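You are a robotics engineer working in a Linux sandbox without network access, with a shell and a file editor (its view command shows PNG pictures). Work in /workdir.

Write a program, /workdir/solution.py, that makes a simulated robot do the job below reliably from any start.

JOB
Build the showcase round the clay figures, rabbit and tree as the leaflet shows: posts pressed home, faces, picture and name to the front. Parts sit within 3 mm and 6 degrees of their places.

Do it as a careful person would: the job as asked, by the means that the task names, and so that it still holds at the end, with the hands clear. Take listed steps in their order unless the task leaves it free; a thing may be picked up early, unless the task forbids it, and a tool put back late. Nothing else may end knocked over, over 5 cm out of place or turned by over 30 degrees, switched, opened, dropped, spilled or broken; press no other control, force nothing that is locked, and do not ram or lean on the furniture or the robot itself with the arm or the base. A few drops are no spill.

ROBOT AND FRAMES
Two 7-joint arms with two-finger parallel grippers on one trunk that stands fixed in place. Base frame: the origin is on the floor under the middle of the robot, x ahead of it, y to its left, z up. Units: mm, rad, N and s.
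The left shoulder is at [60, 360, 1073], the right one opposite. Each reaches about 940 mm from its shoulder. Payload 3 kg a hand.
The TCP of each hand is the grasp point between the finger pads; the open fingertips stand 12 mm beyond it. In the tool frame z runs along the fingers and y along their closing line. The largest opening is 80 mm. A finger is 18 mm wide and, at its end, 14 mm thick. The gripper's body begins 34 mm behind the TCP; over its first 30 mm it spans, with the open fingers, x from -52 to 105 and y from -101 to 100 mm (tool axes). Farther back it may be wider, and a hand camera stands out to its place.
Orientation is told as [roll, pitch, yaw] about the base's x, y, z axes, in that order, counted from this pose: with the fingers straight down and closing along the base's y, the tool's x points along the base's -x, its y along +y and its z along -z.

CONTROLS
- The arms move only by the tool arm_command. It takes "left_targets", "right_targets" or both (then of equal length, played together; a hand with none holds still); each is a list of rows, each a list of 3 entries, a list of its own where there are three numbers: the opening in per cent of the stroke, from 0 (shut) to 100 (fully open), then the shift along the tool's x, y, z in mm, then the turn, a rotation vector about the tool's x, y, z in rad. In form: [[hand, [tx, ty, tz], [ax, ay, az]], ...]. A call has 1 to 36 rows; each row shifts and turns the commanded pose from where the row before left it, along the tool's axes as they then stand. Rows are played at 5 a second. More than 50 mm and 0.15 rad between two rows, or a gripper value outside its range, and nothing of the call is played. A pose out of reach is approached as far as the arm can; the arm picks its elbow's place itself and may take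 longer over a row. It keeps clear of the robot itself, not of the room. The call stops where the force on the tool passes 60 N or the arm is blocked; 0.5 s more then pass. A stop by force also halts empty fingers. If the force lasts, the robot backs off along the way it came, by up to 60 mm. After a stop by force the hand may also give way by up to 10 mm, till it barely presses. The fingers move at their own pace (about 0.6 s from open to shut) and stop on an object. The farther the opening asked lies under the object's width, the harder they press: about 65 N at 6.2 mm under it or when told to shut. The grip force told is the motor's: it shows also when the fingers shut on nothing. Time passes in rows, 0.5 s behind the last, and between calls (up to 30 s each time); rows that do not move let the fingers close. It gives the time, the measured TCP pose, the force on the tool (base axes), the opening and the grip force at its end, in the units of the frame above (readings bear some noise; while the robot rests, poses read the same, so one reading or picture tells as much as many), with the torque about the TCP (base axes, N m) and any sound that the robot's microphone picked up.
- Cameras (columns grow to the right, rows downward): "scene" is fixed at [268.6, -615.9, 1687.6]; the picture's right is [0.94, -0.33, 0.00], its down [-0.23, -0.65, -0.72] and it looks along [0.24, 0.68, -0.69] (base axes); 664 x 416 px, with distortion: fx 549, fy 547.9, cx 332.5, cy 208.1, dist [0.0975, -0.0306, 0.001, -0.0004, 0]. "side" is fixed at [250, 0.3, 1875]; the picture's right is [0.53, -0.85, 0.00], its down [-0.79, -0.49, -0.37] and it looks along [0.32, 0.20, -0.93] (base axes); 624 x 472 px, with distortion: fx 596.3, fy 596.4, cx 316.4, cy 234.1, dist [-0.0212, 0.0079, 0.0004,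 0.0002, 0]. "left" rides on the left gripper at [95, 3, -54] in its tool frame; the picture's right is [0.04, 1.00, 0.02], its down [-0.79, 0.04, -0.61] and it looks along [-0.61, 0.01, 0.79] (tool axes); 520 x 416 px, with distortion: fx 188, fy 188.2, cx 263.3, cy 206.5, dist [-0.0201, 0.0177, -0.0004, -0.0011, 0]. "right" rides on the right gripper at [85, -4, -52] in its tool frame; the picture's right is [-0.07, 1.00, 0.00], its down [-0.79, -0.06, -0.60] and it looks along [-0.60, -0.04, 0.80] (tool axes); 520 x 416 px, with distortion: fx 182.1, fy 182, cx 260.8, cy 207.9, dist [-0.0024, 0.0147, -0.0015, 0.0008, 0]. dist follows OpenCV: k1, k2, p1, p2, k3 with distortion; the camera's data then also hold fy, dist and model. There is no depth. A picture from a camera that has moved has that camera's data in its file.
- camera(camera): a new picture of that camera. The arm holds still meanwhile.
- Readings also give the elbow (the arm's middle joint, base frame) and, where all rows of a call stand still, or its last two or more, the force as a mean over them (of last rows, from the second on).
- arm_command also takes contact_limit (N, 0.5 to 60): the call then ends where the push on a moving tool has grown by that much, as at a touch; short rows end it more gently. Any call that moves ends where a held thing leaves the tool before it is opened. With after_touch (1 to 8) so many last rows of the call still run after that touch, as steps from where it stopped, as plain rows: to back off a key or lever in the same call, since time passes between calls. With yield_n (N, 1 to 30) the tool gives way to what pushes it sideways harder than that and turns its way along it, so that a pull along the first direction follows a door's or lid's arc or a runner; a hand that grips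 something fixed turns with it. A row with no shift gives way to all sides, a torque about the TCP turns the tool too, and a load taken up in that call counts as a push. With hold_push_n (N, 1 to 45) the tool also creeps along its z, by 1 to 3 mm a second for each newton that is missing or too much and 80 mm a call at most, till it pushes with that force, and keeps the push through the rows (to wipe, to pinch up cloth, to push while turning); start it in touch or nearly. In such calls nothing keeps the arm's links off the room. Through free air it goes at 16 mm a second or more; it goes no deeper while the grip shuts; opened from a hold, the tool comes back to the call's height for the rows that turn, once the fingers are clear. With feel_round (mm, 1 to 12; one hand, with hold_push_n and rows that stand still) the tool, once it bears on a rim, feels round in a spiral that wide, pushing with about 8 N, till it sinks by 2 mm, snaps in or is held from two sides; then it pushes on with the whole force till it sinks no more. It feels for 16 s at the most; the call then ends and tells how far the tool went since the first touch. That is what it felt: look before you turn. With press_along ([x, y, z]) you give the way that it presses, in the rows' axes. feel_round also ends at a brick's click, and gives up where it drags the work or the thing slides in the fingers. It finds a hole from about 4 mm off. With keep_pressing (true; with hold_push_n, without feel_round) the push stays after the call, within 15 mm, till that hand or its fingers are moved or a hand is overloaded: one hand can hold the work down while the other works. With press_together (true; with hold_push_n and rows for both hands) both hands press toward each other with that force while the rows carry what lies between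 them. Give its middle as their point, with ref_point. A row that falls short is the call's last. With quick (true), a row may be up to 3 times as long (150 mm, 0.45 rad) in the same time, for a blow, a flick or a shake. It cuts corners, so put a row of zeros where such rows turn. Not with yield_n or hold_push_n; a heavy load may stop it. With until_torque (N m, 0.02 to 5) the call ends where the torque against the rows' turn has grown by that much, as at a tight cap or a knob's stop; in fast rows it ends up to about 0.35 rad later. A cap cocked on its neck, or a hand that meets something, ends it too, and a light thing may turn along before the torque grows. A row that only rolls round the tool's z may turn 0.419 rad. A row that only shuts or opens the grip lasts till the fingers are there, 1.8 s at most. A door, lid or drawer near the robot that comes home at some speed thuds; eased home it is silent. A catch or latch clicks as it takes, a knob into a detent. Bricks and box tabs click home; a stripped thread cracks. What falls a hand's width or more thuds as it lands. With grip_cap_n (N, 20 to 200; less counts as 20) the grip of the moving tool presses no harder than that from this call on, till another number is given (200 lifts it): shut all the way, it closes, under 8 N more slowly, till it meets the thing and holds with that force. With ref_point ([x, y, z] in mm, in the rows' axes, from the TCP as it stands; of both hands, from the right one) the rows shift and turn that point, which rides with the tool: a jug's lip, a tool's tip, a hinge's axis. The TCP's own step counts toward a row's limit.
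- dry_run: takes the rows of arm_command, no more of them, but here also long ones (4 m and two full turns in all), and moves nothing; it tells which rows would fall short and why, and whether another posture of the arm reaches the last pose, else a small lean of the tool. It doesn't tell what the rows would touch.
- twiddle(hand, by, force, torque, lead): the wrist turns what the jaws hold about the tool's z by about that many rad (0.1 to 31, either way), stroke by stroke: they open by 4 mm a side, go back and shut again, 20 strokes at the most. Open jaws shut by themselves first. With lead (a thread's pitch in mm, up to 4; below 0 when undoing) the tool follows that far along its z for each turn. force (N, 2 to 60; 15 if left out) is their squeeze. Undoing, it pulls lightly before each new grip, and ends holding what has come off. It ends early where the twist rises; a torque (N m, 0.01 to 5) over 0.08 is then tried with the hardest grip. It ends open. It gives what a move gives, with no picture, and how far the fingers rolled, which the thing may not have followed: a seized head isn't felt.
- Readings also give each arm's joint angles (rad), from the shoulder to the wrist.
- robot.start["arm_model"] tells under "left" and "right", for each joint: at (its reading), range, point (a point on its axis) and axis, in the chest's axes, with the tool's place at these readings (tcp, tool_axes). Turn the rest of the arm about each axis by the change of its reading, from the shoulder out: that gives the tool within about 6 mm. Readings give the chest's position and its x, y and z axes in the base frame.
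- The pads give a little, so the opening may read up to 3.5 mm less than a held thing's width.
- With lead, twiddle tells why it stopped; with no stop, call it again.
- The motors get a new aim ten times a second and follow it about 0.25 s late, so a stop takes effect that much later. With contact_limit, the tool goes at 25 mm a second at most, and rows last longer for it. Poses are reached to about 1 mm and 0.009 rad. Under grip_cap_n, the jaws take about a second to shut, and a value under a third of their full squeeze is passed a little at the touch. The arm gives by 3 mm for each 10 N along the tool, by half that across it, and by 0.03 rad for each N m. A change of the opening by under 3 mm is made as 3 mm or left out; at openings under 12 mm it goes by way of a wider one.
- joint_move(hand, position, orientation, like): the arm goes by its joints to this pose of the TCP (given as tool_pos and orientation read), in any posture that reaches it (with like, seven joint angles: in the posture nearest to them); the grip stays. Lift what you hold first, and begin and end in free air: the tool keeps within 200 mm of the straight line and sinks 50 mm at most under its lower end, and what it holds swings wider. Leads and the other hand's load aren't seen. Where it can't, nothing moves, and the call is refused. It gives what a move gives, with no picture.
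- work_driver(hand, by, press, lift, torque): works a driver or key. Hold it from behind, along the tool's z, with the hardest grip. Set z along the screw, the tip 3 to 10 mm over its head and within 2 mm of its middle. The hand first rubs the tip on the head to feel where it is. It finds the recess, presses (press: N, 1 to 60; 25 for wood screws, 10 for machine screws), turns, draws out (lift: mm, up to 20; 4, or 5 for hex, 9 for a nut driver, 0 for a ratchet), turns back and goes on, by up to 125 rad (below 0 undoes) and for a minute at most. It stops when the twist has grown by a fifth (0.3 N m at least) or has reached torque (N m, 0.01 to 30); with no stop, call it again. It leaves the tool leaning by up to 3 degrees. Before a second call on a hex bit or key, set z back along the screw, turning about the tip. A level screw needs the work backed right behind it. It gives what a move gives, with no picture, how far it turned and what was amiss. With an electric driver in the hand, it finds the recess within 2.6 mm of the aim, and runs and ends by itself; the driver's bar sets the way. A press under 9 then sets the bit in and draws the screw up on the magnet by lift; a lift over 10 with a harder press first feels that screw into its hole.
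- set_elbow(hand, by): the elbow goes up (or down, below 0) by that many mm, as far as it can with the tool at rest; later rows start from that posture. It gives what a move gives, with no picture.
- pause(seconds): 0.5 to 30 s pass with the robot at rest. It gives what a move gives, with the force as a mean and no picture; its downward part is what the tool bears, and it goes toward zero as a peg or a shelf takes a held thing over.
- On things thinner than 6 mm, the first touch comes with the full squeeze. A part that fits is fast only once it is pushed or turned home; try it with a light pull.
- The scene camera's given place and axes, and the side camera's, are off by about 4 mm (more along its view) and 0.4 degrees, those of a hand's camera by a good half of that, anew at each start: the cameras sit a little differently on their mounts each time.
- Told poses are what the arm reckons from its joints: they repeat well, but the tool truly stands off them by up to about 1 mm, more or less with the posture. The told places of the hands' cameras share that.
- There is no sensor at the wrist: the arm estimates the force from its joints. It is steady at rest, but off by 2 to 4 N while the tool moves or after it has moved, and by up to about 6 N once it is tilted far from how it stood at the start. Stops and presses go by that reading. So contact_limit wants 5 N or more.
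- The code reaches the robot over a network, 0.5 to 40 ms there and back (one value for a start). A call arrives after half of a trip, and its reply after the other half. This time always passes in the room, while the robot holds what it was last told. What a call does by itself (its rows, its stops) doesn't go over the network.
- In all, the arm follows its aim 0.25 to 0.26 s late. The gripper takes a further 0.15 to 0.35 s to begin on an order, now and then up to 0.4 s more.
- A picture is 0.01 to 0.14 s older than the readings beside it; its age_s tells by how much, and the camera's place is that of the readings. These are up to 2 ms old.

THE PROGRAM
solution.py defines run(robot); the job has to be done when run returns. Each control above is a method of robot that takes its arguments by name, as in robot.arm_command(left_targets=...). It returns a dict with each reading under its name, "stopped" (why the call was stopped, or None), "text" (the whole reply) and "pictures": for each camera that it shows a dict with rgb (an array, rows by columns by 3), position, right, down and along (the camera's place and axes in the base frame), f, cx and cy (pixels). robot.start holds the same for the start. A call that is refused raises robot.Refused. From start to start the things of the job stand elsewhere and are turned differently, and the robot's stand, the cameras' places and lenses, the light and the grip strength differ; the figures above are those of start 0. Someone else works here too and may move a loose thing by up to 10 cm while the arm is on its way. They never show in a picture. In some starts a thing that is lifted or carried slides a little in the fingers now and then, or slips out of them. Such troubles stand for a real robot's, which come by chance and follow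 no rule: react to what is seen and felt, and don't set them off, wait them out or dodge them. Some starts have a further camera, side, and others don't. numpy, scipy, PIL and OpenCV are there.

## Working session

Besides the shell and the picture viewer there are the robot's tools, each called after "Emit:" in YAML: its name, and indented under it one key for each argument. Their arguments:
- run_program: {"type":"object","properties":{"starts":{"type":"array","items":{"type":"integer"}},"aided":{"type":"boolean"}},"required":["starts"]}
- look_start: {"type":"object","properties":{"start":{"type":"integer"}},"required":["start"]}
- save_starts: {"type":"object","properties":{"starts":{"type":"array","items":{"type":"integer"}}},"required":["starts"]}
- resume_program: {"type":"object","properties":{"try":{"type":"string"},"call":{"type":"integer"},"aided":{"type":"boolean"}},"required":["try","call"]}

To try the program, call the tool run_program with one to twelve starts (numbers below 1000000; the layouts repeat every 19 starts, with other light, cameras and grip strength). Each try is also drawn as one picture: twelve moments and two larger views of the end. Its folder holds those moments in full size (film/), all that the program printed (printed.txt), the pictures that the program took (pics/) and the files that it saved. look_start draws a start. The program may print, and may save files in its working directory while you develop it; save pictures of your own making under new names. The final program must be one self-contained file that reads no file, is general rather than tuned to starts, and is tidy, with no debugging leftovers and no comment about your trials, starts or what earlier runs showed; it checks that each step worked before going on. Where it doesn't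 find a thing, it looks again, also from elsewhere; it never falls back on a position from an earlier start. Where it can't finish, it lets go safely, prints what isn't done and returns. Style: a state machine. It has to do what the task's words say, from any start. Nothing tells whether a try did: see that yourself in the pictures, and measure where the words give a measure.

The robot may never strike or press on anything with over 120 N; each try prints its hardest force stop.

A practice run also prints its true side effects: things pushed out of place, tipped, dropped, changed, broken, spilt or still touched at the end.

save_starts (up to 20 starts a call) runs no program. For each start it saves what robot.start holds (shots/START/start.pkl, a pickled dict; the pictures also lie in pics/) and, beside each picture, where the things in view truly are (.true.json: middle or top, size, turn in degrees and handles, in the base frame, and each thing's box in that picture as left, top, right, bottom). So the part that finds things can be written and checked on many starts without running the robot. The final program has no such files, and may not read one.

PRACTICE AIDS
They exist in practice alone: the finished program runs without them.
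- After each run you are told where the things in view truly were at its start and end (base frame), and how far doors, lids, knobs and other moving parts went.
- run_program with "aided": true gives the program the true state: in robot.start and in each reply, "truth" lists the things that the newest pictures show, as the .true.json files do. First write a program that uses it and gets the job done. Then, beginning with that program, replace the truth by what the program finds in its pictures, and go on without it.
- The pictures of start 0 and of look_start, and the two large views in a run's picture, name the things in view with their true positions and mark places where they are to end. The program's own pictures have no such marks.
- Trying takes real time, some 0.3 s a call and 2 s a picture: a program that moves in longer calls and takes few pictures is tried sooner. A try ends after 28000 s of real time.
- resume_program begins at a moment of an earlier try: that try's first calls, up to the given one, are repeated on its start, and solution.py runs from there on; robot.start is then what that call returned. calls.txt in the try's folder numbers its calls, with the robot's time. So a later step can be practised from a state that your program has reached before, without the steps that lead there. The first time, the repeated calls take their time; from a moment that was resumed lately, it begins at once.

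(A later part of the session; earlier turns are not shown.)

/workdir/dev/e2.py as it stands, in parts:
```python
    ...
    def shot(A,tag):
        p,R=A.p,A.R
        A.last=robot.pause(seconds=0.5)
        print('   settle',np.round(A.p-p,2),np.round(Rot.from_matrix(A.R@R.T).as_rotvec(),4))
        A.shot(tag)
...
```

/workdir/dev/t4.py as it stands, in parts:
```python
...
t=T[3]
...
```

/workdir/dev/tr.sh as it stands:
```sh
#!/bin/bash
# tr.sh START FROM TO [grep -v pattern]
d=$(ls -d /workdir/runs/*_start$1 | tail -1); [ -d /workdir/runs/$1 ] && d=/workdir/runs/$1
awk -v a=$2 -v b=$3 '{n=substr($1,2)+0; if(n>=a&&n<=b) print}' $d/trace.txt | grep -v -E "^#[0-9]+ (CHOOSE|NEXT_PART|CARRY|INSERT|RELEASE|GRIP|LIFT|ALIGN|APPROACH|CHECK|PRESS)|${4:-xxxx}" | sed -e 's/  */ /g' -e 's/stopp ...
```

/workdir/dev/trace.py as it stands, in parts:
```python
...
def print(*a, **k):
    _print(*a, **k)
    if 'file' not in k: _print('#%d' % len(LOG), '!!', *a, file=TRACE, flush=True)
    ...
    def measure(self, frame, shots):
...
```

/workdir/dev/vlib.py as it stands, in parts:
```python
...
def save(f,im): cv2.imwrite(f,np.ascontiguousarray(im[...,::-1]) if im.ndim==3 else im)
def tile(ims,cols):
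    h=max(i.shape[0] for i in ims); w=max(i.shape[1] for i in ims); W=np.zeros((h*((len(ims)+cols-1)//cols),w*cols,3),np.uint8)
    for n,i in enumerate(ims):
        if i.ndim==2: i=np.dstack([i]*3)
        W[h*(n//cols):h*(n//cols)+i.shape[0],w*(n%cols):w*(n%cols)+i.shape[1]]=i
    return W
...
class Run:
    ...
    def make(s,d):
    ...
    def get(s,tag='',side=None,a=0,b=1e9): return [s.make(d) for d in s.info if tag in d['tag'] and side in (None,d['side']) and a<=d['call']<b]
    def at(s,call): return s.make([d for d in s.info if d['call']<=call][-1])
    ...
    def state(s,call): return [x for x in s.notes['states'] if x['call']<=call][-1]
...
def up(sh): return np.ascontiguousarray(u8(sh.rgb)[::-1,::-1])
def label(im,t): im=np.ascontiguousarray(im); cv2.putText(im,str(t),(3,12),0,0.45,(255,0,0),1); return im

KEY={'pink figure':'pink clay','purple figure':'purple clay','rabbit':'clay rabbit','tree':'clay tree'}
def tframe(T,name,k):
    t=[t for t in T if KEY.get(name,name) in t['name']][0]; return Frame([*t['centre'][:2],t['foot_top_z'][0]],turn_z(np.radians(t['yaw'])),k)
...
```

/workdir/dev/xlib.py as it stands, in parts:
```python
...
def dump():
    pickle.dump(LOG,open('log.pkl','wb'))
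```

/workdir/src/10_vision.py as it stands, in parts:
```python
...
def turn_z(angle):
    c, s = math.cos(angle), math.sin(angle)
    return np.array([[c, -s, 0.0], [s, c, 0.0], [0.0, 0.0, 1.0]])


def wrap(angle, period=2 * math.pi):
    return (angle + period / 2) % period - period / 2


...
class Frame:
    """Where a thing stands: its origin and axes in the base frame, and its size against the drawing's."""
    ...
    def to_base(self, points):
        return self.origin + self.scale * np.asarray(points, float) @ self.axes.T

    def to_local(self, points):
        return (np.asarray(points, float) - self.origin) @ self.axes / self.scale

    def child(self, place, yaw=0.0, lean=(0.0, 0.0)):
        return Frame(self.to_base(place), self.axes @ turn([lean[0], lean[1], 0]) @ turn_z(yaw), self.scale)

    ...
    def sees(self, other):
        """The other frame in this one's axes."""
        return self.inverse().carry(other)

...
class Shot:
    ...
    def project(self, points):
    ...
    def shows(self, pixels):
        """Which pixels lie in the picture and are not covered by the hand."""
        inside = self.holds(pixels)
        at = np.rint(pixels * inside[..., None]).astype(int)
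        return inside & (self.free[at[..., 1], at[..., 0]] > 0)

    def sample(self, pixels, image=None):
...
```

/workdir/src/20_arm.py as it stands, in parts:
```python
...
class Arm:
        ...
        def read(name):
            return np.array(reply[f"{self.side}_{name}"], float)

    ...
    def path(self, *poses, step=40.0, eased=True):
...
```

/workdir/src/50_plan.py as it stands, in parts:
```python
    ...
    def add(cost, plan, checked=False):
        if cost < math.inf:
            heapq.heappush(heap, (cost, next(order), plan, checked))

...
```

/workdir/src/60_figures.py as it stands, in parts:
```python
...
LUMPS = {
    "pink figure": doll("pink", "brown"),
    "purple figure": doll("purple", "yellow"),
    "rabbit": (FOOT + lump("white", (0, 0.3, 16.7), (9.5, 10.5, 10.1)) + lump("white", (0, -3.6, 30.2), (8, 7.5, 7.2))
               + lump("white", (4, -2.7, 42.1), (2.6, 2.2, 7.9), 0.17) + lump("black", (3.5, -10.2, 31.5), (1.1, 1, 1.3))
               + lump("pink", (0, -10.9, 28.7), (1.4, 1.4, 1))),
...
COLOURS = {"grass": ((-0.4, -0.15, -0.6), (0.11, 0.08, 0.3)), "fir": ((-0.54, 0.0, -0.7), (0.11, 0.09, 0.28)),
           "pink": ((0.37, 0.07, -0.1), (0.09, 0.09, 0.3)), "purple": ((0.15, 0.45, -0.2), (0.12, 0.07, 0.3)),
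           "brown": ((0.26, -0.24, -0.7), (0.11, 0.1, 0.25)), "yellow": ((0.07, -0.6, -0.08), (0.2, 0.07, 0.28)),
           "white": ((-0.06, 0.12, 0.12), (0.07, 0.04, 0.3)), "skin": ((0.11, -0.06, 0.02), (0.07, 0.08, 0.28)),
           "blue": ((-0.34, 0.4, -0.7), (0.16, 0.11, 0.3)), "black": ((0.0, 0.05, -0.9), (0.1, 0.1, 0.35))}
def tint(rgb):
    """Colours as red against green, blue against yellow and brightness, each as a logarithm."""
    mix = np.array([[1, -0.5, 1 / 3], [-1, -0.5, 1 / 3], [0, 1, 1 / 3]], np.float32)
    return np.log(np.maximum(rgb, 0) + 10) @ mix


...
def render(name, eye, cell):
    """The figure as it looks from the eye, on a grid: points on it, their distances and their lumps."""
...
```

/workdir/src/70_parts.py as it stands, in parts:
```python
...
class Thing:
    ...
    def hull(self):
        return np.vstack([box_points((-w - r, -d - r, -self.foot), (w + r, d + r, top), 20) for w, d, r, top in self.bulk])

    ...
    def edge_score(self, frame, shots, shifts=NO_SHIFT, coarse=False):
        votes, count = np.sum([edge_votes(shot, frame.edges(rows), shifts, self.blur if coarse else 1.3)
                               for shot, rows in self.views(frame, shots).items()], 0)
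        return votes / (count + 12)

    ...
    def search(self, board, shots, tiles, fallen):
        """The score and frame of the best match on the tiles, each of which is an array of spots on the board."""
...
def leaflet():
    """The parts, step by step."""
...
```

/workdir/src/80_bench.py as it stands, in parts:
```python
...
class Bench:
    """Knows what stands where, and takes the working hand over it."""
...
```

```bash
cd /workdir && dev/tr.sh 334 20 125 | cut -c1-170
```

```text
#28 right [710.17 -62.45 747.51] -102.08 0.9579 [ 1.68 0.53 -2.65 -1.16 -0.08 4.75] leaflet (0.0 218.5 -12.0) y-5.2 t0.0
#28 left [709.69 -63.29 747.84] -102.08 0.9542 [ 0.89 0.91 -1.91 5.95 -1.07 -3.46] leaflet (0.0 217.0 -12.0) y-3.4 t0.0
#28 SCAN 
#32 search rabbit s0.67 (-195.0 -51.5 -0.0) y-10.3 t0.0 cpu 0.4 | true (-194.9 -52.1 0.1) y-10 t0
#32 search tree s0.37 (-135.2 -67.3 0.0) y1.4 t0.0 cpu 0.3 | true (-134.9 -67.1 0.1) y-86 t0
#32 search pink figure s0.00 None cpu 0.3
#32 search purple figure s0.67 (-242.1 -41.6 0.0) y174.5 t0.0 cpu 1.3 | true (-242.1 -41.9 0.1) y175 t0
#36 search pink figure s0.00 None cpu 0.4
#40 search pink figure s0.26 (-154.0 102.6 -0.0) y-75.2 t0.0 cpu 0.7 | true (-91.0 108.4 0.1) y-161 t0
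#44 measure pink figure 2 s-1.06 (-139.1 102.2 -0.0) y177.7 t0.0 d14.2 | true (-91.0 108.4 0.1) y-161 t0
#44 search pink figure s0.00 None cpu 0.2
#49 measure pink figure 2 s-1.21 (-160.1 93.7 0.0) y151.7 t0.0 d10.3 | true (-89.7 107.7 0.5) y-161 t0
#49 search pink figure s0.37 (147.6 -30.2 10.0) y-161.2 t0.0 cpu 1.0 | true (-89.7 107.7 0.5) y-161 t0
#49 INSPECT tree t=99
#54 measure tree 2 s0.42 (-134.7 -67.5 0.0) y3.4 t0.0 d0.5 | true (-134.9 -67.1 0.1) y-86 t0
#54 measure rabbit 2 s0.57 (-194.7 -51.3 -0.1) y-9.4 t0.0 d0.3 | true (-194.9 -52.1 0.1) y-10 t0
#54 measure purple figure 2 s0.55 (-241.8 -41.8 -0.0) y177.8 t0.0 d0.3 | true (-242.1 -41.9 0.1) y175 t0
#56 plan right (0, 0, 60) yaw 68 pitch 0.00 goal (44.0 32.0 17.0) y15.0 t0.0 room [12.25 45.51] slack [51. 89.] twist [-0.38 0.09]
#58 measure tree 1 s0.09 (-134.2 -67.5 0.1) y2.5 t0.0 d0.4 | true (-133.4 -67.2 0.5) y-86 t0
#58 !! Setback: the tree seems to have been moved
#58 RECOVER 
#61 SCAN 
#66 measure rabbit 2 s0.66 (-195.2 -51.3 -0.1) y-9.2 t0.0 d0.5 | true (-194.9 -52.1 0.1) y-10 t0
#66 measure tree 2 s0.36 (-135.3 -67.2 0.1) y6.9 t0.0 d0.7 | true (-134.9 -67.1 0.1) y-86 t0
#66 measure pink figure 2 s0.00 (165.0 -41.4 10.0) y-161.2 t0.0 d19.8 | true (-91.0 108.4 0.1) y-161 t0
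#66 measure purple figure 2 s0.65 (-242.3 -41.5 -0.0) y175.0 t0.0 d0.5 | true (-242.1 -41.9 0.1) y175 t0
#66 search pink figure s0.00 None cpu 0.2
#70 measure pink figure 2 s-0.52 (132.5 -31.0 10.0) y172.5 t0.0 d14.4 | true (-91.0 108.4 0.1) y-161 t0
#70 search pink figure s0.00 None cpu 0.2
#74 measure pink figure 2 s-0.61 (156.5 -36.0 10.0) y11.0 t0.0 d10.2 | true (-91.0 108.4 0.1) y-161 t0
#74 search pink figure s0.31 (-155.9 104.3 -0.0) y-30.1 t0.0 cpu 0.5 | true (-91.0 108.4 0.1) y-161 t0
#78 measure pink figure 2 s-1.07 (-140.5 101.4 -0.0) y-160.8 t0.0 d15.0 | true (-91.0 108.4 0.1) y-161 t0
#78 search pink figure s0.00 None cpu 0.2
#83 measure pink figure 2 s-1.13 (-162.8 99.1 0.0) y70.8 t0.0 d8.2 | true (-89.7 107.7 0.5) y-161 t0
#83 search pink figure s0.33 (149.4 -29.4 10.0) y-129.2 t0.0 cpu 0.9 | true (-89.7 107.7 0.5) y-161 t0
#87 measure pink figure 2 s0.00 (135.8 -35.1 10.0) y-168.3 t0.0 d14.1 | true (-89.7 107.7 0.5) y-161 t0
#87 search pink figure s0.08 (122.1 -53.6 -0.0) y176.3 t0.0 cpu 0.6 | true (-89.7 107.7 0.5) y-161 t0
#91 measure pink figure 2 s-0.05 (162.2 -21.9 10.0) y50.7 t0.0 d14.3 | true (-89.7 107.7 0.5) y-161 t0
#91 search pink figure s-0.05 (173.2 99.8 -0.0) y103.3 t0.0 cpu 0.5 | true (-89.7 107.7 0.5) y-161 t0
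#95 measure pink figure 2 s-0.05 (164.5 -32.2 10.0) y-165.2 t0.0 d14.7 | true (-89.7 107.7 0.5) y-161 t0
#95 search pink figure s0.10 (233.4 -29.4 10.0) y-170.1 t0.0 cpu 0.7 | true (-89.7 107.7 0.5) y-161 t0
#95 INSPECT tree t=203
#100 measure tree 2 s0.37 (-134.7 -67.8 0.1) y8.4 t0.0 d0.8 | true (-134.9 -67.1 0.1) y-86 t0
#100 measure rabbit 2 s0.60 (-194.7 -51.5 -0.2) y-10.0 t0.0 d0.5 | true (-194.9 -52.1 0.1) y-10 t0
#100 measure purple figure 2 s0.54 (-241.9 -41.9 -0.0) y176.8 t0.0 d0.5 | true (-242.1 -41.9 0.1) y175 t0
#102 plan right (0, 0, 60) yaw 60 pitch 0.00 goal (44.0 32.0 17.0) y15.0 t0.0 room [14.62 33.08] slack [51. 89.] twist [-0.42 -0.04]
#107 opening 29.2 of 29.1 force 17
#110 held tree s0.62 shift [-0.62 -0.28 -0.39] turn [ 0.13 -0.31 -0.13] (-135.8 -66.9 41.9) y8.5 t0.3 | true (-134.5 -67.4 41.2) y-87 t0
#110 opening 29.2 of 29.1 force 16
#111 opening 29.2 of 29.1 force 16
#112 held tree s0.57 shift [-0.07 0.26 0.03] turn [0.34 0.39 0.08] (44.7 32.6 50.2) y14.9 t0.8 | true (45.0 31.9 49.6) y-80 t1
#112 measure plinth 1 s0.73 (-0.0 -0.2 0.1) y-0.0 t0.0 d0.2 | true (0.6 -0.1 0.5) y0 t0
#114 play 7.0 h8.77 [44.11 30.51 86.64] F [ 0. 0.2 -1.3] g 29.2 
#115 play 6.0 h0.57 [44.15 30.84 78.08] F [-0.4 0.3 -0.7] g 29.2 stop 8 
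#116 play 6.0 h0.57 [44.13 30.94 78.08] F [0. 0.2 0. ] g 29.2 stop 4 
#123 measure plinth 2 s0.76 (0.3 0.1 0.1) y-0.0 t0.0 d0.4 | true (0.6 -0.1 0.5) y0 t0
#123 measure tree 2 s0.09 (44.6 31.0 17.0) y17.1 t0.0 d1.1 | true (45.2 30.8 17.2) y-80 t0
#123 !! Setback: the tree is not where it was put
#123 RECOVER 
```

```bash
cd /workdir && dev/tr.sh 329 20 215 "measure (pink|purple)|opening" | cut -c1-170; python - <<'EOF'
exec(open('/workdir/dev/vlib.py').read())
A=Run(334); B_=Run(329)
ims=[label(up(s),s.call) for s in [A.at(31),A.at(39),A.at(57),A.at(122),B_.at(31),B_.at(35)]]
save('v/a.png',tile(ims,3))
EOF
```

```text
#28 right [678.71 -23.6 754.42] -91.45 1.0153 [ 1.38 -0.74 -1.58 2.77 -5.61 2.27] leaflet (0.0 212.5 -12.0) y3.4 t0.0
#28 left [678.31 -23.54 753.81] -91.50 1.0167 [-1.07 3.62 -0.5 -1.7 -2.06 -4.91] leaflet (0.0 212.5 -12.0) y3.4 t0.0
#28 SCAN 
#32 search rabbit s0.88 (-92.5 152.1 -0.0) y127.4 t0.0 cpu 0.9 | true (-93.1 151.7 0.2) y127 t0
#32 search tree s0.27 (-125.2 -60.1 0.0) y-0.5 t0.0 cpu 0.3 | true (-124.9 -60.6 0.2) y-100 t0
#32 search pink figure s1.13 (-245.1 -76.6 -0.1) y-109.1 t0.0 cpu 1.0 | true (-245.5 -76.6 0.2) y-110 t0
#32 search purple figure s0.86 (-179.6 -50.1 -0.0) y101.5 t0.0 cpu 0.6 | true (-179.3 -50.3 0.2) y102 t0
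#36 measure tree 2 s0.37 (-124.8 -60.1 0.0) y-0.6 t0.0 d0.3 | true (-124.9 -60.6 0.2) y-100 t0
#36 INSPECT rabbit t=72
#44 measure rabbit 4 s0.51 (-93.3 151.4 -0.1) y126.9 t0.0 d1.1 | true (-93.1 151.7 0.2) y127 t0
#46 plan right [-3.03 -0.51 23.74] yaw 105 pitch -0.90 goal (44.0 -13.0 17.0) y0.0 t0.0 room [2.27 4.74] slack [14. 65.] twist [2.73 0.57]
#49 measure rabbit 1 s0.84 (-93.2 151.8 -0.1) y128.2 t0.0 d0.4 | true (-93.1 151.6 -0.4) y127 t0
#56 held rabbit s0.50 shift [-0.28 -0.39 -0.1 ] turn [-1.22 -0.25 -0.53] (-92.7 151.4 38.9) y126.3 t1.0 | true (-93.1 151.6 39.0) y123 t0
#59 held rabbit s0.50 shift [ 0.22 -0.47 -0.01] turn [-1.11 -0.09 -0.78] (44.3 -12.4 47.3) y-0.3 t1.2 | true (44.1 -12.4 46.9) y-3 t0
#59 measure plinth 1 s0.60 (-0.2 0.1 0.2) y0.0 t0.0 d0.3 | true (-0.6 -0.7 -0.4) y0 t0
#61 play 7.0 h8.88 [ 41.31 -12.75 48.53] F [-0.2 0. 1.3] g 19.8 
#62 play 6.0 h0.18 [ 41.22 -12.85 39.97] F [0.3 1.2 2.3] g 19.8 stop 8 
#63 play 6.0 h0.18 [ 41.12 -12.85 39.97] F [0.4 0.9 2.6] g 19.8 stop 3 
#74 measure plinth 4 s0.76 (-0.2 -0.1 0.0) y-0.0 t0.0 d0.2 | true (-0.6 -0.7 -0.4) y0 t0
#74 measure rabbit 4 s1.22 (44.5 -13.3 17.2) y-3.2 t0.0 d0.8 | true (44.1 -14.4 17.3) y-4 t0
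#74 SCAN 
#79 measure tree 2 s0.23 (-125.3 -60.1 0.0) y-1.7 t0.0 d0.5 | true (-124.9 -60.6 0.2) y-100 t0
#79 search tree s0.23 (-125.3 -60.1 0.0) y-1.2 t0.0 cpu 0.3 | true (-124.9 -60.6 0.2) y-100 t0
#83 measure tree 2 s0.40 (-124.8 -60.1 0.0) y-1.1 t0.0 d0.5 | true (-124.9 -60.6 0.2) y-100 t0
#83 INSPECT tree t=178
#87 measure tree 2 s0.26 (-125.1 -60.5 0.1) y-0.6 t0.0 d0.5 | true (-124.9 -60.6 0.2) y-100 t0
#87 search tree s0.26 (-125.1 -60.5 0.1) y0.6 t0.0 cpu 0.1 | true (-124.9 -60.6 0.2) y-100 t0
#87 !! Setback: the tree was not found
#87 RECOVER 
#90 SCAN 
#94 search tree s0.27 (-125.0 -60.0 0.0) y2.1 t0.0 cpu 0.3 | true (-124.9 -60.6 0.2) y-100 t0
#94 search tree lying s0.00 None cpu 2.9
#98 search tree s0.36 (-124.6 -60.2 0.0) y0.6 t0.0 cpu 0.3 | true (-124.9 -60.6 0.2) y-100 t0
#98 search tree lying s0.30 (-117.1 -61.7 14.3) y57.0 t119.6 cpu 3.9 | true (-124.9 -60.6 0.2) y-100 t0
#98 INSPECT tree t=205
#106 fallen tree 4 s0.26 (-125.2 -60.9 0.1) y1.5 t0.4 d0.9 | true (-124.9 -60.6 0.2) y-100 t0
#106 search tree s0.27 (-125.1 -60.5 0.1) y2.0 t0.0 cpu 0.2 | true (-124.9 -60.6 0.2) y-100 t0
#106 search tree lying s0.00 None cpu 0.1
#106 !! Setback: the tree was not found
#106 RECOVER 
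#109 SCAN 
#113 search tree s0.00 None cpu 0.2
#113 search tree lying s0.00 None cpu 3.0
#117 search tree s0.00 None cpu 0.3
#117 search tree lying s0.25 (-116.0 -60.7 13.3) y59.5 t119.2 cpu 3.9 | true (-124.9 -60.6 0.2) y-100 t0
#121 search tree s0.00 None cpu 0.2
#121 search tree lying s0.32 (-127.9 -57.7 18.0) y-171.8 t113.3 cpu 3.7 | true (-124.9 -60.6 0.2) y-100 t0
#125 search tree s0.00 None cpu 0.2
#125 search tree lying s0.58 (-121.0 -64.4 8.7) y-57.6 t120.4 cpu 3.8 | true (-124.9 -60.6 0.2) y-100 t0
#125 INSPECT tree t=270
#126 play None [-88.55 -38.81 94.03] F [ 0.2 -0.8 4.8] g 80.0 stop 16 (left hand): the force on the tool passed its limit at 62 N (the readings are fr
#126 !! Setback: the left arm did not get there (stop 16 (left hand): the force on the tool passed its limit at 62 N (the readings are from after the 
#126 RECOVER 
#129 SCAN 
#133 search tree s0.00 None cpu 0.2
#133 search tree lying s0.00 None cpu 3.1
#137 search tree s0.00 None cpu 0.3
#137 search tree lying s0.00 None cpu 3.0
#141 search tree s0.00 None cpu 0.2
#141 search tree lying s0.21 (-128.2 -53.9 22.6) y-172.6 t112.2 cpu 4.0 | true (-124.9 -59.7 0.2) y-99 t0
#145 search tree s0.00 None cpu 0.3
#145 search tree lying s0.56 (-122.8 -64.7 10.5) y-58.2 t119.7 cpu 3.9 | true (-124.9 -59.7 0.2) y-99 t0
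#145 INSPECT tree t=318
#146 play None [-90.66 -44.47 96.59] F [-0.3 0.6 3.8] g 80.0 stop 14 (left hand): the force on the tool passed its limit at 61 N (the readings are fro
#146 !! Setback: the left arm did not get there (stop 14 (left hand): the force on the tool passed its limit at 61 N (the readings are from after the 
#146 RECOVER 
#149 SCAN 
#153 search tree s0.00 None cpu 0.2
#153 search tree lying s0.00 None cpu 3.2
#157 search tree s0.00 None cpu 0.3
#157 search tree lying s0.22 (-115.6 -58.6 16.4) y61.8 t120.3 cpu 4.3 | true (-124.9 -59.7 0.2) y-99 t0
#161 search tree s0.00 None cpu 0.2
#161 search tree lying s0.41 (-123.2 -54.4 24.5) y178.9 t119.6 cpu 3.9 | true (-124.9 -59.7 0.2) y-99 t0
#161 INSPECT tree t=356
#169 fallen tree 4 s-0.32 (-123.2 -40.6 62.6) y178.8 t144.4 d41.2 | true (-123.9 -61.6 0.2) y-101 t0
#169 search tree s0.00 None cpu 0.0
#169 search tree lying s0.00 None cpu 0.1
#169 !! Setback: the tree was not found
#169 RECOVER 
#172 SCAN 
#176 search tree s0.00 None cpu 0.3
#176 search tree lying s0.00 None cpu 3.1
#180 search tree s0.00 None cpu 0.3
#180 search tree lying s0.00 None cpu 3.3
#184 search tree s0.00 None cpu 0.3
#184 search tree lying s0.00 None cpu 3.0
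#188 search tree s0.00 None cpu 0.2
#188 search tree lying s0.55 (-119.1 -65.3 8.5) y-58.6 t119.7 cpu 4.1 | true (-123.9 -61.6 0.2) y-101 t0
#188 INSPECT tree t=424
#189 play None [-88.27 -45.79 96.3 ] F [0.9 1. 3.7] g 80.0 stop 14 (left hand): the force on the tool passed its limit at 60 N (the readings are from 
#189 !! Setback: the left arm did not get there (stop 14 (left hand): the force on the tool passed its limit at 60 N (the readings are from after the 
#189 RECOVER 
#192 SCAN 
#196 search tree s0.00 None cpu 0.2
#196 search tree lying s0.00 None cpu 3.5
#200 search tree s0.00 None cpu 0.3
#200 search tree lying s0.27 (-115.7 -58.5 13.8) y61.4 t121.3 cpu 4.5 | true (-123.9 -61.6 0.2) y-101 t0
#204 search tree s0.00 None cpu 0.3
#204 search tree lying s0.00 None cpu 3.2
#208 search tree s0.00 None cpu 0.3
#208 search tree lying s0.56 (-120.7 -65.7 7.9) y-58.7 t118.6 cpu 4.3 | true (-123.9 -61.6 0.2) y-101 t0
#208 INSPECT tree t=474
#209 play None [-89.84 -45.73 96.3 ] F [ 2.3 -0.8 4.1] g 80.0 stop 14 (left hand): the force on the tool passed its limit at 60 N (the readings are fr
#209 !! Setback: the left arm did not get there (stop 14 (left hand): the force on the tool passed its limit at 60 N (the readings are from after the 
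#209 RECOVER 
#212 SCAN 
#212 FINISH 
#213 !! Not done: tree, pink figure, purple figure, post, post, post, post, backdrop, narrow pane, narrow pane, wide pane, lid, name plate
#213 !! cpu 112 calls 213 shots 83
```

View /workdir/v/a.png

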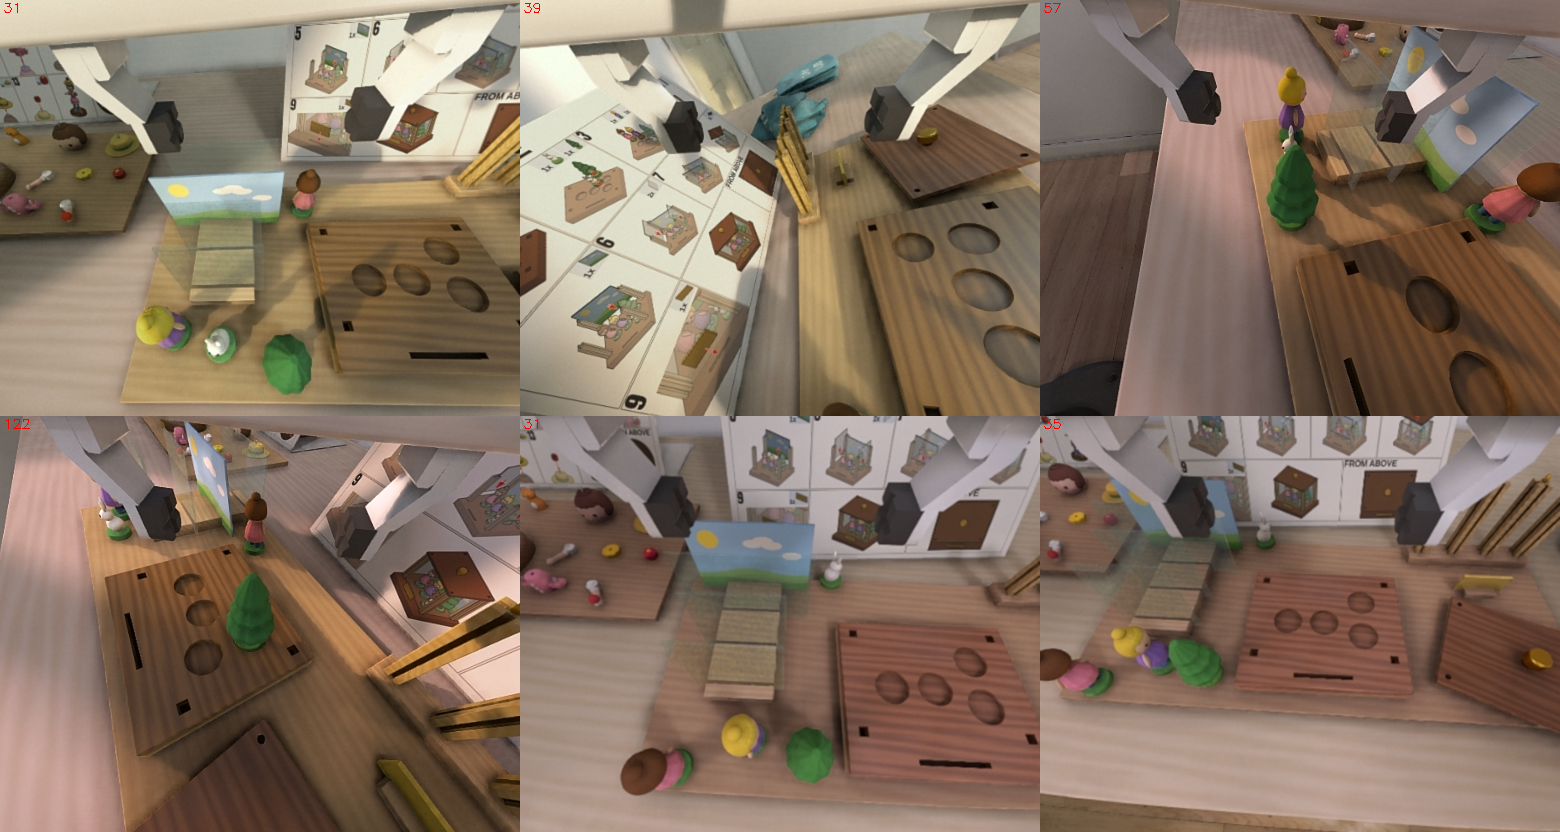

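```bash
cd /workdir
cat > dev/figdata.py <<'EOF'
# collects groups of shots with true figure frames -> dev/figdata.pkl (paths and camera data only)
exec(open('/workdir/dev/vlib.py').read())
import os
out=[]; seen=set()
for run in sorted(os.listdir('runs'),reverse=True):
    n=int(run.split('start')[1])
    if run[:3]<'014' or run[:3]=='018' or n in seen or not os.path.exists(f'runs/{run}/log.pkl'): continue
    Rn=Run(run)
    if not Rn.start.get('truth'): continue
    seen.add(n); G={}
    for d in Rn.info:
        if d['board'] is None: continue
        st=Rn.state(d['call'])
        if st['part'] is not None and st['part']>3: continue
        kind='hover' if d['tag'].endswith('approach') else 'close' if 'close_shots' in d['tag'] else 'over' if 'look_from' in d['tag'] else None
        if kind: G.setdefault((st['call'],kind),[]).append(d)
    cnt={}
    for (c,kind),ds in G.items():
        for i in range(0,len(ds),2 if kind=='over' else 4):
            dd=ds[i:i+(2 if kind=='over' else 4)]
            if len({d['side'] for d in dd})>1: continue
            cnt[kind]=cnt.get(kind,0)+1
            if cnt[kind]>(9 if kind=='close' else 5): continue
            S=[Rn.make(d) for d in dd]; T=sum([x.truth for x in S],[]); B=S[0].board
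            F={k:_f for k in KEY for t in T if KEY[k] in t['name'] for _f in [(*[getattr(tframe([t],k,B.scale),a) for a in ('origin','axes','scale')],t['tilt'])]}
            p=Rn.state(dd[0]['call'])['part']
            out.append(dict(run=run,n=n,kind=kind,calls=[d['call'] for d in dd],F=F,part=None if p is None else sum(leaflet(),[])[p].name,side=dd[0]['side']))
pickle.dump(out,open('dev/figdata.pkl','wb')); print(len(out),sorted(seen))
EOF
cat > dev/t25.py <<'EOF'
exec(open('/workdir/dev/vlib.py').read())
D=pickle.load(open('dev/figdata.pkl','rb')); Rn=None; rows=[]; refs={}
for g in D:
    if not Rn or Rn.name!=g['run']: Rn=Run(g['run'])
    for c in g['calls'][:2]:
        sh=Rn.at(c); T=tint(cv2.GaussianBlur(sh.rgb,(0,0),0.6)); key=(g['n'],g['side'])
        if key not in refs:
            first=[Rn.make(d) for d in Rn.info if d['side']==sh.side][:4]; B=sh.board; L=[];W=[]
            for s in first:
                x,z=np.meshgrid(np.arange(-120,120,4),np.arange(10,120,4)); px=s.project(B.to_base(np.stack([x,215+z*.5,z],-1))); L.append(s.sample(px)[s.shows(px)])
            L=tint(np.vstack(L)); L=L[L[:,2]>np.percentile(L[:,2],40)]
            allp=np.vstack([tint(s.rgb[::4,::4]).reshape(-1,3) for s in first]); br=allp[allp[:,2]>np.percentile(allp[:,2],80)]
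            pad=np.vstack([tint(s.sample(s.project(s.tool.to_base([(8.8,sg*(s.opening/2+y),z) for sg in (-1,1) for y in (3,5,7) for z in (-2,2,6)])))) for s in first])
            refs[key]=np.array([tint(sh.tone),np.median(L,0),br.mean(0),pad.mean(0)]); sh=Rn.at(c)
        for name,(o,a,k,tilt) in g['F'].items():
            if tilt>5 or (g['kind']!='over' and name!=g['part']): continue
            f=Frame(o,a,k); pts,_,which=render(name,f.to_local(sh.place),1.0); cols=np.array([p[0] for p in LUMPS[name]]+['none'])[which]; px=sh.project(f.to_base(pts)); ok=sh.shows(px)
            if ok[which>=0].mean()<.8 or np.linalg.norm(o-sh.place)>380: continue
            for col in set(cols.ravel())-{'none'}:
                m=ndimage.binary_erosion(cols==col,iterations=1)&ok
                if m.sum()>15: rows.append((key,g['kind'],name,col,sh.sample(px[m],T)[::max(1,m.sum()//60)]))
pickle.dump((rows,refs),open('dev/tints2.pkl','wb'))
EOF
export OMP_NUM_THREADS=1; time python dev/figdata.py && time python dev/t25.py && cat > dev/t26.py <<'EOF'
exec(open('/workdir/dev/vlib.py').read())
rows,refs=pickle.load(open('dev/tints2.pkl','rb'))
for col in COLOURS:
    K={}
    for key,kind,name,c,px in rows:
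        if c==col: K.setdefault(key,[]).append(np.median(px,0))
    if not K: continue
    M=np.array([np.median(v,0) for v in K.values()]); Rf=np.array([refs[k] for k in K])
    m=(M-Rf[:,0]).mean(0); A=turn_z(math.atan2(m[1],m[0]))
    print(col,len(K),'mean',m,'raw',(M@A).std(0),*[f'{n} {((M-Rf[:,i])@A).std(0)}' for i,n in enumerate(['tone','leaf','bright','pad'])],'within',np.median([np.median(np.abs((px-np.median(px,0))@A),0)*1.48 for _,_,_,c,px in rows if c==col],0))
    if col in('fir','pink'): print('  ',[(k,(m-r).round(2).tolist()) for k,m,r in zip(K,M.astype(float),Rf[:,0]) if k[0] in (329,334)])
EOF
python dev/t26.py
```

```text
447 [0, 1, 2, 3, 5, 8, 9, 10, 12, 13, 14, 15, 16, 17, 306, 307, 308, 311, 312, 322, 326, 327, 329, 330, 331, 334, 335, 340]
grass 44 mean [-0.4  -0.16 -0.6 ] raw [0.06 0.09 0.17] tone [0.05 0.06 0.14] leaf [0.05 0.06 0.12] bright [0.06 0.06 0.13] pad [0.05 0.05 0.15] within [0.04 0.04 0.14]
fir 35 mean [-0.54 -0.   -0.67] raw [0.07 0.1  0.14] tone [0.06 0.07 0.12] leaf [0.06 0.07 0.15] bright [0.06 0.07 0.12] pad [0.06 0.07 0.12] within [0.02 0.02 0.15]
   [((334, 'left'), [-0.57, -0.18, -0.41]), ((334, 'right'), [-0.69, -0.14, -0.85]), ((329, 'left'), [-0.62, -0.18, -0.48])]
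pink 36 mean [ 0.36  0.08 -0.04] raw [0.08 0.09 0.16] tone [0.05 0.07 0.13] leaf [0.05 0.07 0.15] bright [0.05 0.07 0.13] pad [0.06 0.06 0.15] within [0.02 0.02 0.13]
   [((334, 'left'), [0.38, -0.14, -0.04]), ((334, 'right'), [0.41, -0.06, -0.18]), ((329, 'left'), [0.4, 0.03, -0.06])]
purple 39 mean [ 0.13  0.48 -0.16] raw [0.07 0.06 0.14] tone [0.06 0.03 0.12] leaf [0.06 0.04 0.15] bright [0.07 0.03 0.13] pad [0.06 0.03 0.16] within [0.03 0.02 0.11]
brown 36 mean [ 0.28 -0.26 -0.7 ] raw [0.13 0.09 0.14] tone [0.09 0.09 0.13] leaf [0.09 0.09 0.13] bright [0.09 0.09 0.12] pad [0.09 0.09 0.15] within [0.03 0.02 0.13]
yellow 39 mean [ 0.07 -0.6  -0.02] raw [0.14 0.07 0.12] tone [0.12 0.05 0.11] leaf [0.13 0.05 0.14] bright [0.12 0.05 0.12] pad [0.12 0.05 0.15] within [0.03 0.01 0.12]
white 38 mean [-0.06  0.12  0.17] raw [0.07 0.04 0.15] tone [0.03 0.01 0.11] leaf [0.03 0.01 0.12] bright [0.03 0.01 0.11] pad [0.02 0.01 0.14] within [0.02 0.01 0.17]
skin 41 mean [ 0.11 -0.04  0.05] raw [0.07 0.07 0.15] tone [0.03 0.05 0.14] leaf [0.04 0.05 0.17] bright [0.03 0.06 0.15] pad [0.03 0.05 0.18] within [0.02 0.03 0.1 ]
blue 23 mean [-0.3   0.31 -0.62] raw [0.09 0.08 0.25] tone [0.07 0.08 0.22] leaf [0.08 0.07 0.22] bright [0.07 0.08 0.23] pad [0.08 0.07 0.22] within [0.06 0.09 0.13]
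real	0m11.172s
user	0m9.585s
sys	0m1.445s

real	0m36.005s
user	0m32.908s
sys	0m2.495s
```

```bash
cd /workdir && cat > dev/figtest.py <<'EOF'
# figtest.py [variant.py] [stride]: true scores/errors and best false scores of the figures on recorded shots
exec(open('/workdir/dev/vlib.py').read())
cv2.setNumThreads(0)
if len(sys.argv)>1 and sys.argv[1]!='-': exec(open(sys.argv[1]).read())
stride=int(sys.argv[2]) if len(sys.argv)>2 else 1
D=pickle.load(open('dev/figdata.pkl','rb'))
def job(run):
    Rn=Run(run); out=[]; steps=leaflet(); figs=sum(steps[:2],[])
    class Rb: start=Rn.start
    b=Bench(Rb,sum(steps,[])); no=0
    for g in [g for g in D if g['run']==run][::stride]:
        S=[Rn.at(c) for c in g['calls']]; B=S[0].board; no+=g['kind']=='over'
        for p in figs:
            if p.name not in g['F'] or g['F'][p.name][3]>5 or (g['kind']!='over' and p.name!=g['part']): continue
            f=Frame(*g['F'][p.name][:3]); L=B.sees(f)
            vis=np.mean([s.shows(s.project(f.to_base(p.hull()))).mean() for s in S])
            if vis>.6 and np.linalg.norm(f.origin-S[0].place)<400:
                s,m=p.measure(B.child(L.origin+(2,-1.5,0)),S)
                out.append((p.name,g['kind'],g['n'],g['calls'][0],s,np.linalg.norm((m.origin-f.origin)[:2]),abs(np.degrees(wrap(m.yaw-f.yaw)))*(p.symmetry==1),p.edge_score(m,S)[0]))
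            if g['kind']=='over' and no<=3:
                near=B.to_local(np.mean([s.tool.origin for s in S],0))
                if vis>.6 and L.origin[2]<3 and np.abs(L.origin-near)[:2].max()<175:
                    s,m=b.search(p,S,near,165,[]); out.append((p.name,'found',g['n'],g['calls'][0],s if m and np.linalg.norm(m.origin-f.origin)<5 else -1,0,0,0))
                s,m=b.search(p,S,near,165,[(*L.origin[:2],0,0,0,40,0)])
                if m and np.linalg.norm(m.origin-f.origin)>25: out.append((p.name,'false',g['n'],g['calls'][0],s,*B.sees(m).origin[:2],p.edge_score(m,S)[0]))
    return out
import multiprocessing as mp
t0=time.time()
res=sum(mp.Pool(2).map(job,sorted({g['run'] for g in D}),1),[])
pickle.dump(res,open('dev/figres.pkl','wb'))
for n in KEY:
    for k in ('over','close','hover','found','false'):
        r=sorted([x for x in res if x[:2]==(n,k)],key=lambda x:x[4]*(-1 if k=='false' else 1))
        if not r: continue
        a=np.array([x[4:] for x in r])
        print(n[:6],k,len(r),'med %.2f'%np.median(a[:,0]),' '.join('%.2f(%d:%d)'%(x[4],x[2],x[3]) for x in r[:3]),'' if k[0]=='f' else 'pos %.1f yaw %s'%(a[:,1].max(),np.percentile(a[:,2],[50,90,100]).round()),'' if k=='found' else 'edge %s'%np.percentile(a[:,3],[0,50,100]))
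print(time.time()-t0)
EOF
export OMP_NUM_THREADS=1; python dev/figtest.py -
```

```text
multiprocessing.pool.RemoteTraceback: 
"""
Traceback (most recent call last):
  File "/workdir/dev/figtest.py", line 23, in job
    s,m=b.search(p,S,near,165,[]); out.append((p.name,'found',g['n'],g['calls'][0],s if m and np.linalg.norm(m.origin-f.origin)<5 else -1,0,0,0))
        ~~~~~~~~^^^^^^^^^^^^^^^^^
  File "/workdir/src/80_bench.py", line 116, in search
    best = thing.search(self.arm.board, shots, self.tiles(thing, near, reach, barred, False), False)
  File "/workdir/src/70_parts.py", line 192, in search
    peaks = [self.best_of([board.child(spots[0]).carry(stance) for stance in stances], shots,
                           ^^^^^^^^^^^
AttributeError: 'NoneType' object has no attribute 'child'
"""

The above exception was the direct cause of the following exception:

Traceback (most recent call last):
  File "/workdir/dev/figtest.py", line 29, in <module>
    res=sum(mp.Pool(2).map(job,sorted({g['run'] for g in D}),1),[])
            ~~~~~~~~~~~~~~^^^^^^^^^^^^^^^^^^^^^^^^^^^^^^^^^^^^^
AttributeError: 'NoneType' object has no attribute 'child'
```

```bash
cd /workdir && sed -i "s/B=S\[0\].board; no+=/B=b.arm.board=S[0].board; no+=/" dev/figtest.py && export OMP_NUM_THREADS=1 && python dev/figtest.py -
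```

```text
pink f over 121 med 1.11 -0.23(308:129) -0.22(334:33) -0.11(334:41) pos 1.7 yaw [ 1.  5. 10.] edge [0.51 0.64 0.7 ]
pink f close 49 med 1.18 0.61(0:102) 0.69(322:102) 0.71(308:117) pos 1.2 yaw [0. 1. 2.] edge [0.6  0.67 0.7 ]
pink f hover 22 med 1.06 0.49(322:110) 0.83(0:110) 0.83(330:142) pos 1.4 yaw [1. 2. 6.] edge [0.54 0.62 0.69]
pink f found 82 med 1.11 -1.00(308:29) -1.00(308:68) -1.00(308:105)  
pink f false 14 med -0.01 0.32(9:29) 0.27(9:94) 0.26(334:37)  edge [0.   0.28 0.36]
purple over 121 med 1.08 0.63(334:41) 0.67(334:29) 0.71(14:29) pos 2.5 yaw [1. 3. 7.] edge [0.48 0.58 0.66]
purple close 43 med 1.13 0.35(322:166) 0.71(1:166) 0.81(322:140) pos 1.2 yaw [0. 1. 2.] edge [0.57 0.63 0.69]
purple hover 22 med 1.11 0.43(0:148) 0.55(14:190) 0.60(322:148) pos 1.8 yaw [1. 2. 3.] edge [0.53 0.59 0.63]
purple found 82 med 1.09 0.67(334:29) 0.70(14:29) 0.72(14:74)  
purple false 4 med -0.03 0.00(334:37) 0.00(8:87) -0.06(9:29)  edge [0.   0.03 0.04]
rabbit over 101 med 0.81 0.29(0:136) 0.36(0:68) 0.39(0:98) pos 2.5 yaw [  1.   2. 176.] edge [0.4  0.6  0.71]
rabbit close 61 med 1.09 0.49(340:33) 0.51(329:37) 0.62(0:33) pos 1.9 yaw [0. 1. 1.] edge [0.55 0.68 0.74]
rabbit hover 33 med 0.85 0.19(5:42) 0.34(340:42) 0.38(0:41) pos 2.5 yaw [1. 2. 7.] edge [0.48 0.62 0.72]
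rabbit found 36 med 0.79 0.61(5:29) 0.62(311:29) 0.62(340:29)  
rabbit false 38 med 0.09 0.27(17:99) 0.26(8:87) 0.25(17:69)  edge [0.01 0.24 0.32]
tree over 106 med 1.22 0.06(334:41) 0.23(329:76) 0.26(329:91) pos 2.5 yaw [0. 0. 0.] edge [0.56 0.61 0.69]
tree close 57 med 1.38 0.09(334:120) 0.13(329:162) 0.26(329:84) pos 1.5 yaw [0. 0. 0.] edge [0.53 0.59 0.63]
tree hover 25 med 1.17 0.08(334:57) 0.78(330:106) 0.89(0:76) pos 2.4 yaw [0. 0. 0.] edge [0.49 0.6  0.68]
tree found 52 med 1.33 0.23(329:76) 0.27(329:29) 0.37(329:33)  
356.34341645240784
```

```bash
cd /workdir && cat > dev/v1.py <<'EOF'
COLOURS = {"grass": ((-0.4, -0.16, -0.6), (0.12, 0.12, 0.33)), "fir": ((-0.55, -0.02, -0.67), (0.13, 0.15, 0.33)),
           "pink": ((0.37, 0.07, -0.05), (0.1, 0.14, 0.3)), "purple": ((0.14, 0.47, -0.17), (0.13, 0.08, 0.3)),
           "brown": ((0.28, -0.26, -0.7), (0.15, 0.15, 0.28)), "yellow": ((0.07, -0.6, -0.03), (0.22, 0.1, 0.3)),
           "white": ((-0.06, 0.12, 0.15), (0.07, 0.04, 0.33)), "skin": ((0.11, -0.05, 0.04), (0.07, 0.1, 0.3)),
           "blue": ((-0.34, 0.38, -0.7), (0.16, 0.13, 0.33)), "black": ((0.0, 0.05, -0.9), (0.1, 0.1, 0.35))}
def likeness(shot, colour):
    if "tints" not in shot.maps:
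        tints = tint(cv2.GaussianBlur(shot.rgb, (0, 0), 0.6)) - tint(shot.tone)
        cells = np.clip(tints / (0.04, 0.04, 0.1) + 30.5, 0, 60).astype(int)
        index = np.ravel_multi_index(tuple(cells.T), (61, 61, 61)).T
        counts = ndimage.gaussian_filter(np.bincount(index.ravel(), minlength=61 ** 3).reshape(61, 61, 61) / index.size, 1.1)
        shot.maps.update(tints=tints, density=np.maximum(counts.ravel()[index] / (0.04 * 0.04 * 0.1) - 1.5, 1.0))
    if colour not in shot.maps:
        mean, spread = np.array(COLOURS[colour])
        distance = np.sum(((shot.maps["tints"] - mean) @ turn_z(math.atan2(mean[1], mean[0])) / spread) ** 2, 2)
        odds = PEAK*(3 if colour=='white' else 1) * (1 + distance / 8) ** -5.5 / shot.maps["density"]
        shot.maps[colour] = np.log(FLOOR + odds / (1 + odds / 8)).astype(np.float32)
    return shot.maps[colour]
PEAK,FLOOR=35,0.3
EOF
export OMP_NUM_THREADS=1 && python dev/figtest.py dev/v1.py
```

```text
pink f over 121 med 1.37 0.11(308:129) 0.50(340:180) 0.60(327:179) pos 1.8 yaw [ 1.  5. 16.] edge [0.51 0.64 0.7 ]
pink f close 49 med 1.40 0.97(308:117) 1.00(308:138) 1.02(308:162) pos 1.2 yaw [0. 1. 2.] edge [0.6  0.67 0.7 ]
pink f hover 22 med 1.30 0.87(322:110) 1.05(12:114) 1.06(330:142) pos 1.4 yaw [1. 2. 3.] edge [0.54 0.62 0.69]
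pink f found 82 med 1.38 -1.00(308:29) -1.00(308:68) -1.00(308:105)  
pink f false 80 med 0.12 0.60(9:29) 0.57(9:94) 0.53(334:37)  edge [0.07 0.29 0.34]
purple over 121 med 1.37 1.05(340:180) 1.10(334:33) 1.13(334:41) pos 2.5 yaw [1. 3. 7.] edge [0.48 0.58 0.66]
purple close 43 med 1.38 0.80(322:166) 1.08(327:170) 1.09(1:166) pos 1.2 yaw [0. 1. 2.] edge [0.57 0.63 0.69]
purple hover 22 med 1.31 0.73(0:148) 0.85(14:190) 1.03(322:148) pos 1.8 yaw [1. 2. 3.] edge [0.53 0.59 0.63]
purple found 82 med 1.37 1.13(14:29) 1.14(14:74) 1.14(14:44)  
purple false 11 med 0.01 0.06(1:67) 0.05(329:29) 0.03(1:29)  edge [0.   0.17 0.27]
rabbit over 101 med 1.01 0.74(0:136) 0.74(340:70) 0.75(340:140) pos 2.5 yaw [  1.   2. 176.] edge [0.4  0.6  0.71]
rabbit close 61 med 1.25 0.72(329:37) 0.85(340:33) 0.92(5:33) pos 1.9 yaw [0. 1. 1.] edge [0.55 0.68 0.74]
rabbit hover 33 med 1.02 0.56(5:42) 0.67(340:42) 0.75(0:41) pos 2.5 yaw [1. 2. 7.] edge [0.48 0.61 0.72]
rabbit found 36 med 1.01 0.87(311:29) 0.88(14:74) 0.89(5:29)  
rabbit false 83 med 0.24 0.66(334:33) 0.54(17:99) 0.53(17:69)  edge [0.11 0.22 0.3 ]
tree over 106 med 1.47 1.13(308:105) 1.16(327:138) 1.16(322:136) pos 2.5 yaw [0. 0. 0.] edge [0.56 0.61 0.69]
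tree close 57 med 1.57 1.17(334:120) 1.32(329:162) 1.32(9:121) pos 1.6 yaw [0. 0. 0.] edge [0.53 0.59 0.63]
tree hover 25 med 1.43 1.05(334:57) 1.11(0:76) 1.11(330:106) pos 2.4 yaw [0. 0. 0.] edge [0.49 0.6  0.68]
tree found 52 med 1.53 1.33(329:76) 1.34(334:29) 1.36(329:29)  
tree false 7 med 0.04 0.07(329:33) 0.06(3:99) 0.05(1:97)  edge [0.12 0.24 0.25]
394.0450735092163
```

```bash
cd /workdir; python dev/moves.py 326 327 330 331 340 | cut -c1-220; for s in 327 330 331; do echo == $s; grep -B5 -A3 -E '!! Setback.*(slid|slipped|left the tool|moved)' runs/019_start$s/trace.txt | grep -v -E "^#[0-9]+ (CHOOSE|GRIP|LIFT|APPROACH|SCAN|RECOVER)" | sed 's/  */ /g'| cut -c1-170; done
```

```text
327 472 heard thud carry
327 472 stopped in row 6 (right hand): the held thing left the tool; the commanded pose is now the measured one carry
330 380 stopped in row 7 (left hand): the held thing left the tool; the commanded pose is now the measured one lift
331 46 heard thud carry
331 46 stopped in row 9 (left hand): the held thing left the tool; the commanded pose is now the measured one carry
== 327
#472 held name plate s0.55 shift [ 0.38 -0.03 0.47] turn [-0.08 0.63 0.05] (205.6 74.4 44.8) y-179.2 t0.7 | true (205.4 74.2 44.6) y-180 t0
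#472 opening 55.4 of 56.0 force 36
#472 CARRY 
#473 play None h104.06 [205.61 74.45 145.14] F [ 0.8 -0.2 -0.9] g 9.5 thud stopped in row 6 (right hand): the held thing left the tool; the commanded pose is now the meas
#473 !! Setback: the right arm did not get there (stopped in row 6 (right hand): the held thing left the tool; the commanded pose is now the measured one)
#480 search name plate s0.62 (204.7 74.3 -0.1) y1.4 t0.1 cpu 5.2 | true (204.3 74.3 2.8) y-180 t0
== 330
#318 opening 16.1 of 16.1 force 42
#321 held post s0.57 shift [-0.17 0.01 10.76] turn [-0.03 0.1 0.01] (227.1 135.0 42.9) y1.9 t0.2 | true (227.3 135.8 33.6) y-178 t0
#321 !! Setback: the post has slid in the fingers
#325 play 7.0 h6.02 [227.55 136.1 117.01] F [0.1 1.9 0.2] g 16.1 
#326 play 15.0 h-0.08 [227.13 136.21 110.95] F [-0.1 1.1 -0.2] g 16.1 stopped in row 9 
--
#380 opening 3.0 of 3.0 force 42
#381 play 30 h12.28 [-195.9 128.42 124.8 ] F [ 2.1 -1.2 0.2] g 0.0 stopped in row 7 (left hand): the held thing left the tool; the commanded pose is now the measured one
#383 !! Setback: the backdrop slipped out of the fingers
#390 search backdrop s0.60 (-195.1 135.4 3.4) y0.1 t4.0 cpu 0.6 | true (-195.1 131.8 3.2) y0 t4
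--
#598 measure name plate 3 s0.47 (-3.6 -58.1 13.5) y-0.5 t0.2 d4.2 front -0.00 | true (-1.4 -60.5 14.5) y-0 t0
#599 plan right (0, 0, np.float64(23.897760531382318)) yaw 0 pitch -0.90 goal (215.0 -45.0 10.0) y0.0 t0.0 room [ 2.07 19.1 ] slack [252. 116.] twist [ 1.59 -1.2 ]
#601 measure name plate 1 s0.61 (-0.6 -59.7 15.1) y179.3 t0.2 d3.8 front 0.00 | true (-1.4 -60.5 14.5) y-0 t0
#601 !! Setback: the name plate seems to have been moved
#610 measure name plate 2 s0.68 (-4.7 -59.5 13.3) y-179.9 t0.5 d1.8 front 0.00 | true (-1.4 -60.5 14.5) y-0 t0
== 331
#46 held tree s0.61 shift [-0.63 -0.12 -0.51] turn [-0.46 -0.03 -0.05] (-129.3 -75.3 42.2) y-0.2 t0.5 | true (-129.5 -75.7 42.0) y122 t0
#46 opening 28.7 of 29.2 force 18
#46 CARRY 
#47 play None h99.03 [-50.07 -25.99 179.66] F [ 1.3 -1. 0.5] g 10.1 thud stopped in row 9 (left hand): the held thing left the tool; the commanded pose is now the measure
#47 !! Setback: the left arm did not get there (stopped in row 9 (left hand): the held thing left the tool; the commanded pose is now the measured one)
#54 measure rabbit 2 s0.69 (-83.9 124.8 -0.0) y146.6 t0.0 d0.1 | true (-84.5 125.3 0.3) y148 t0
```

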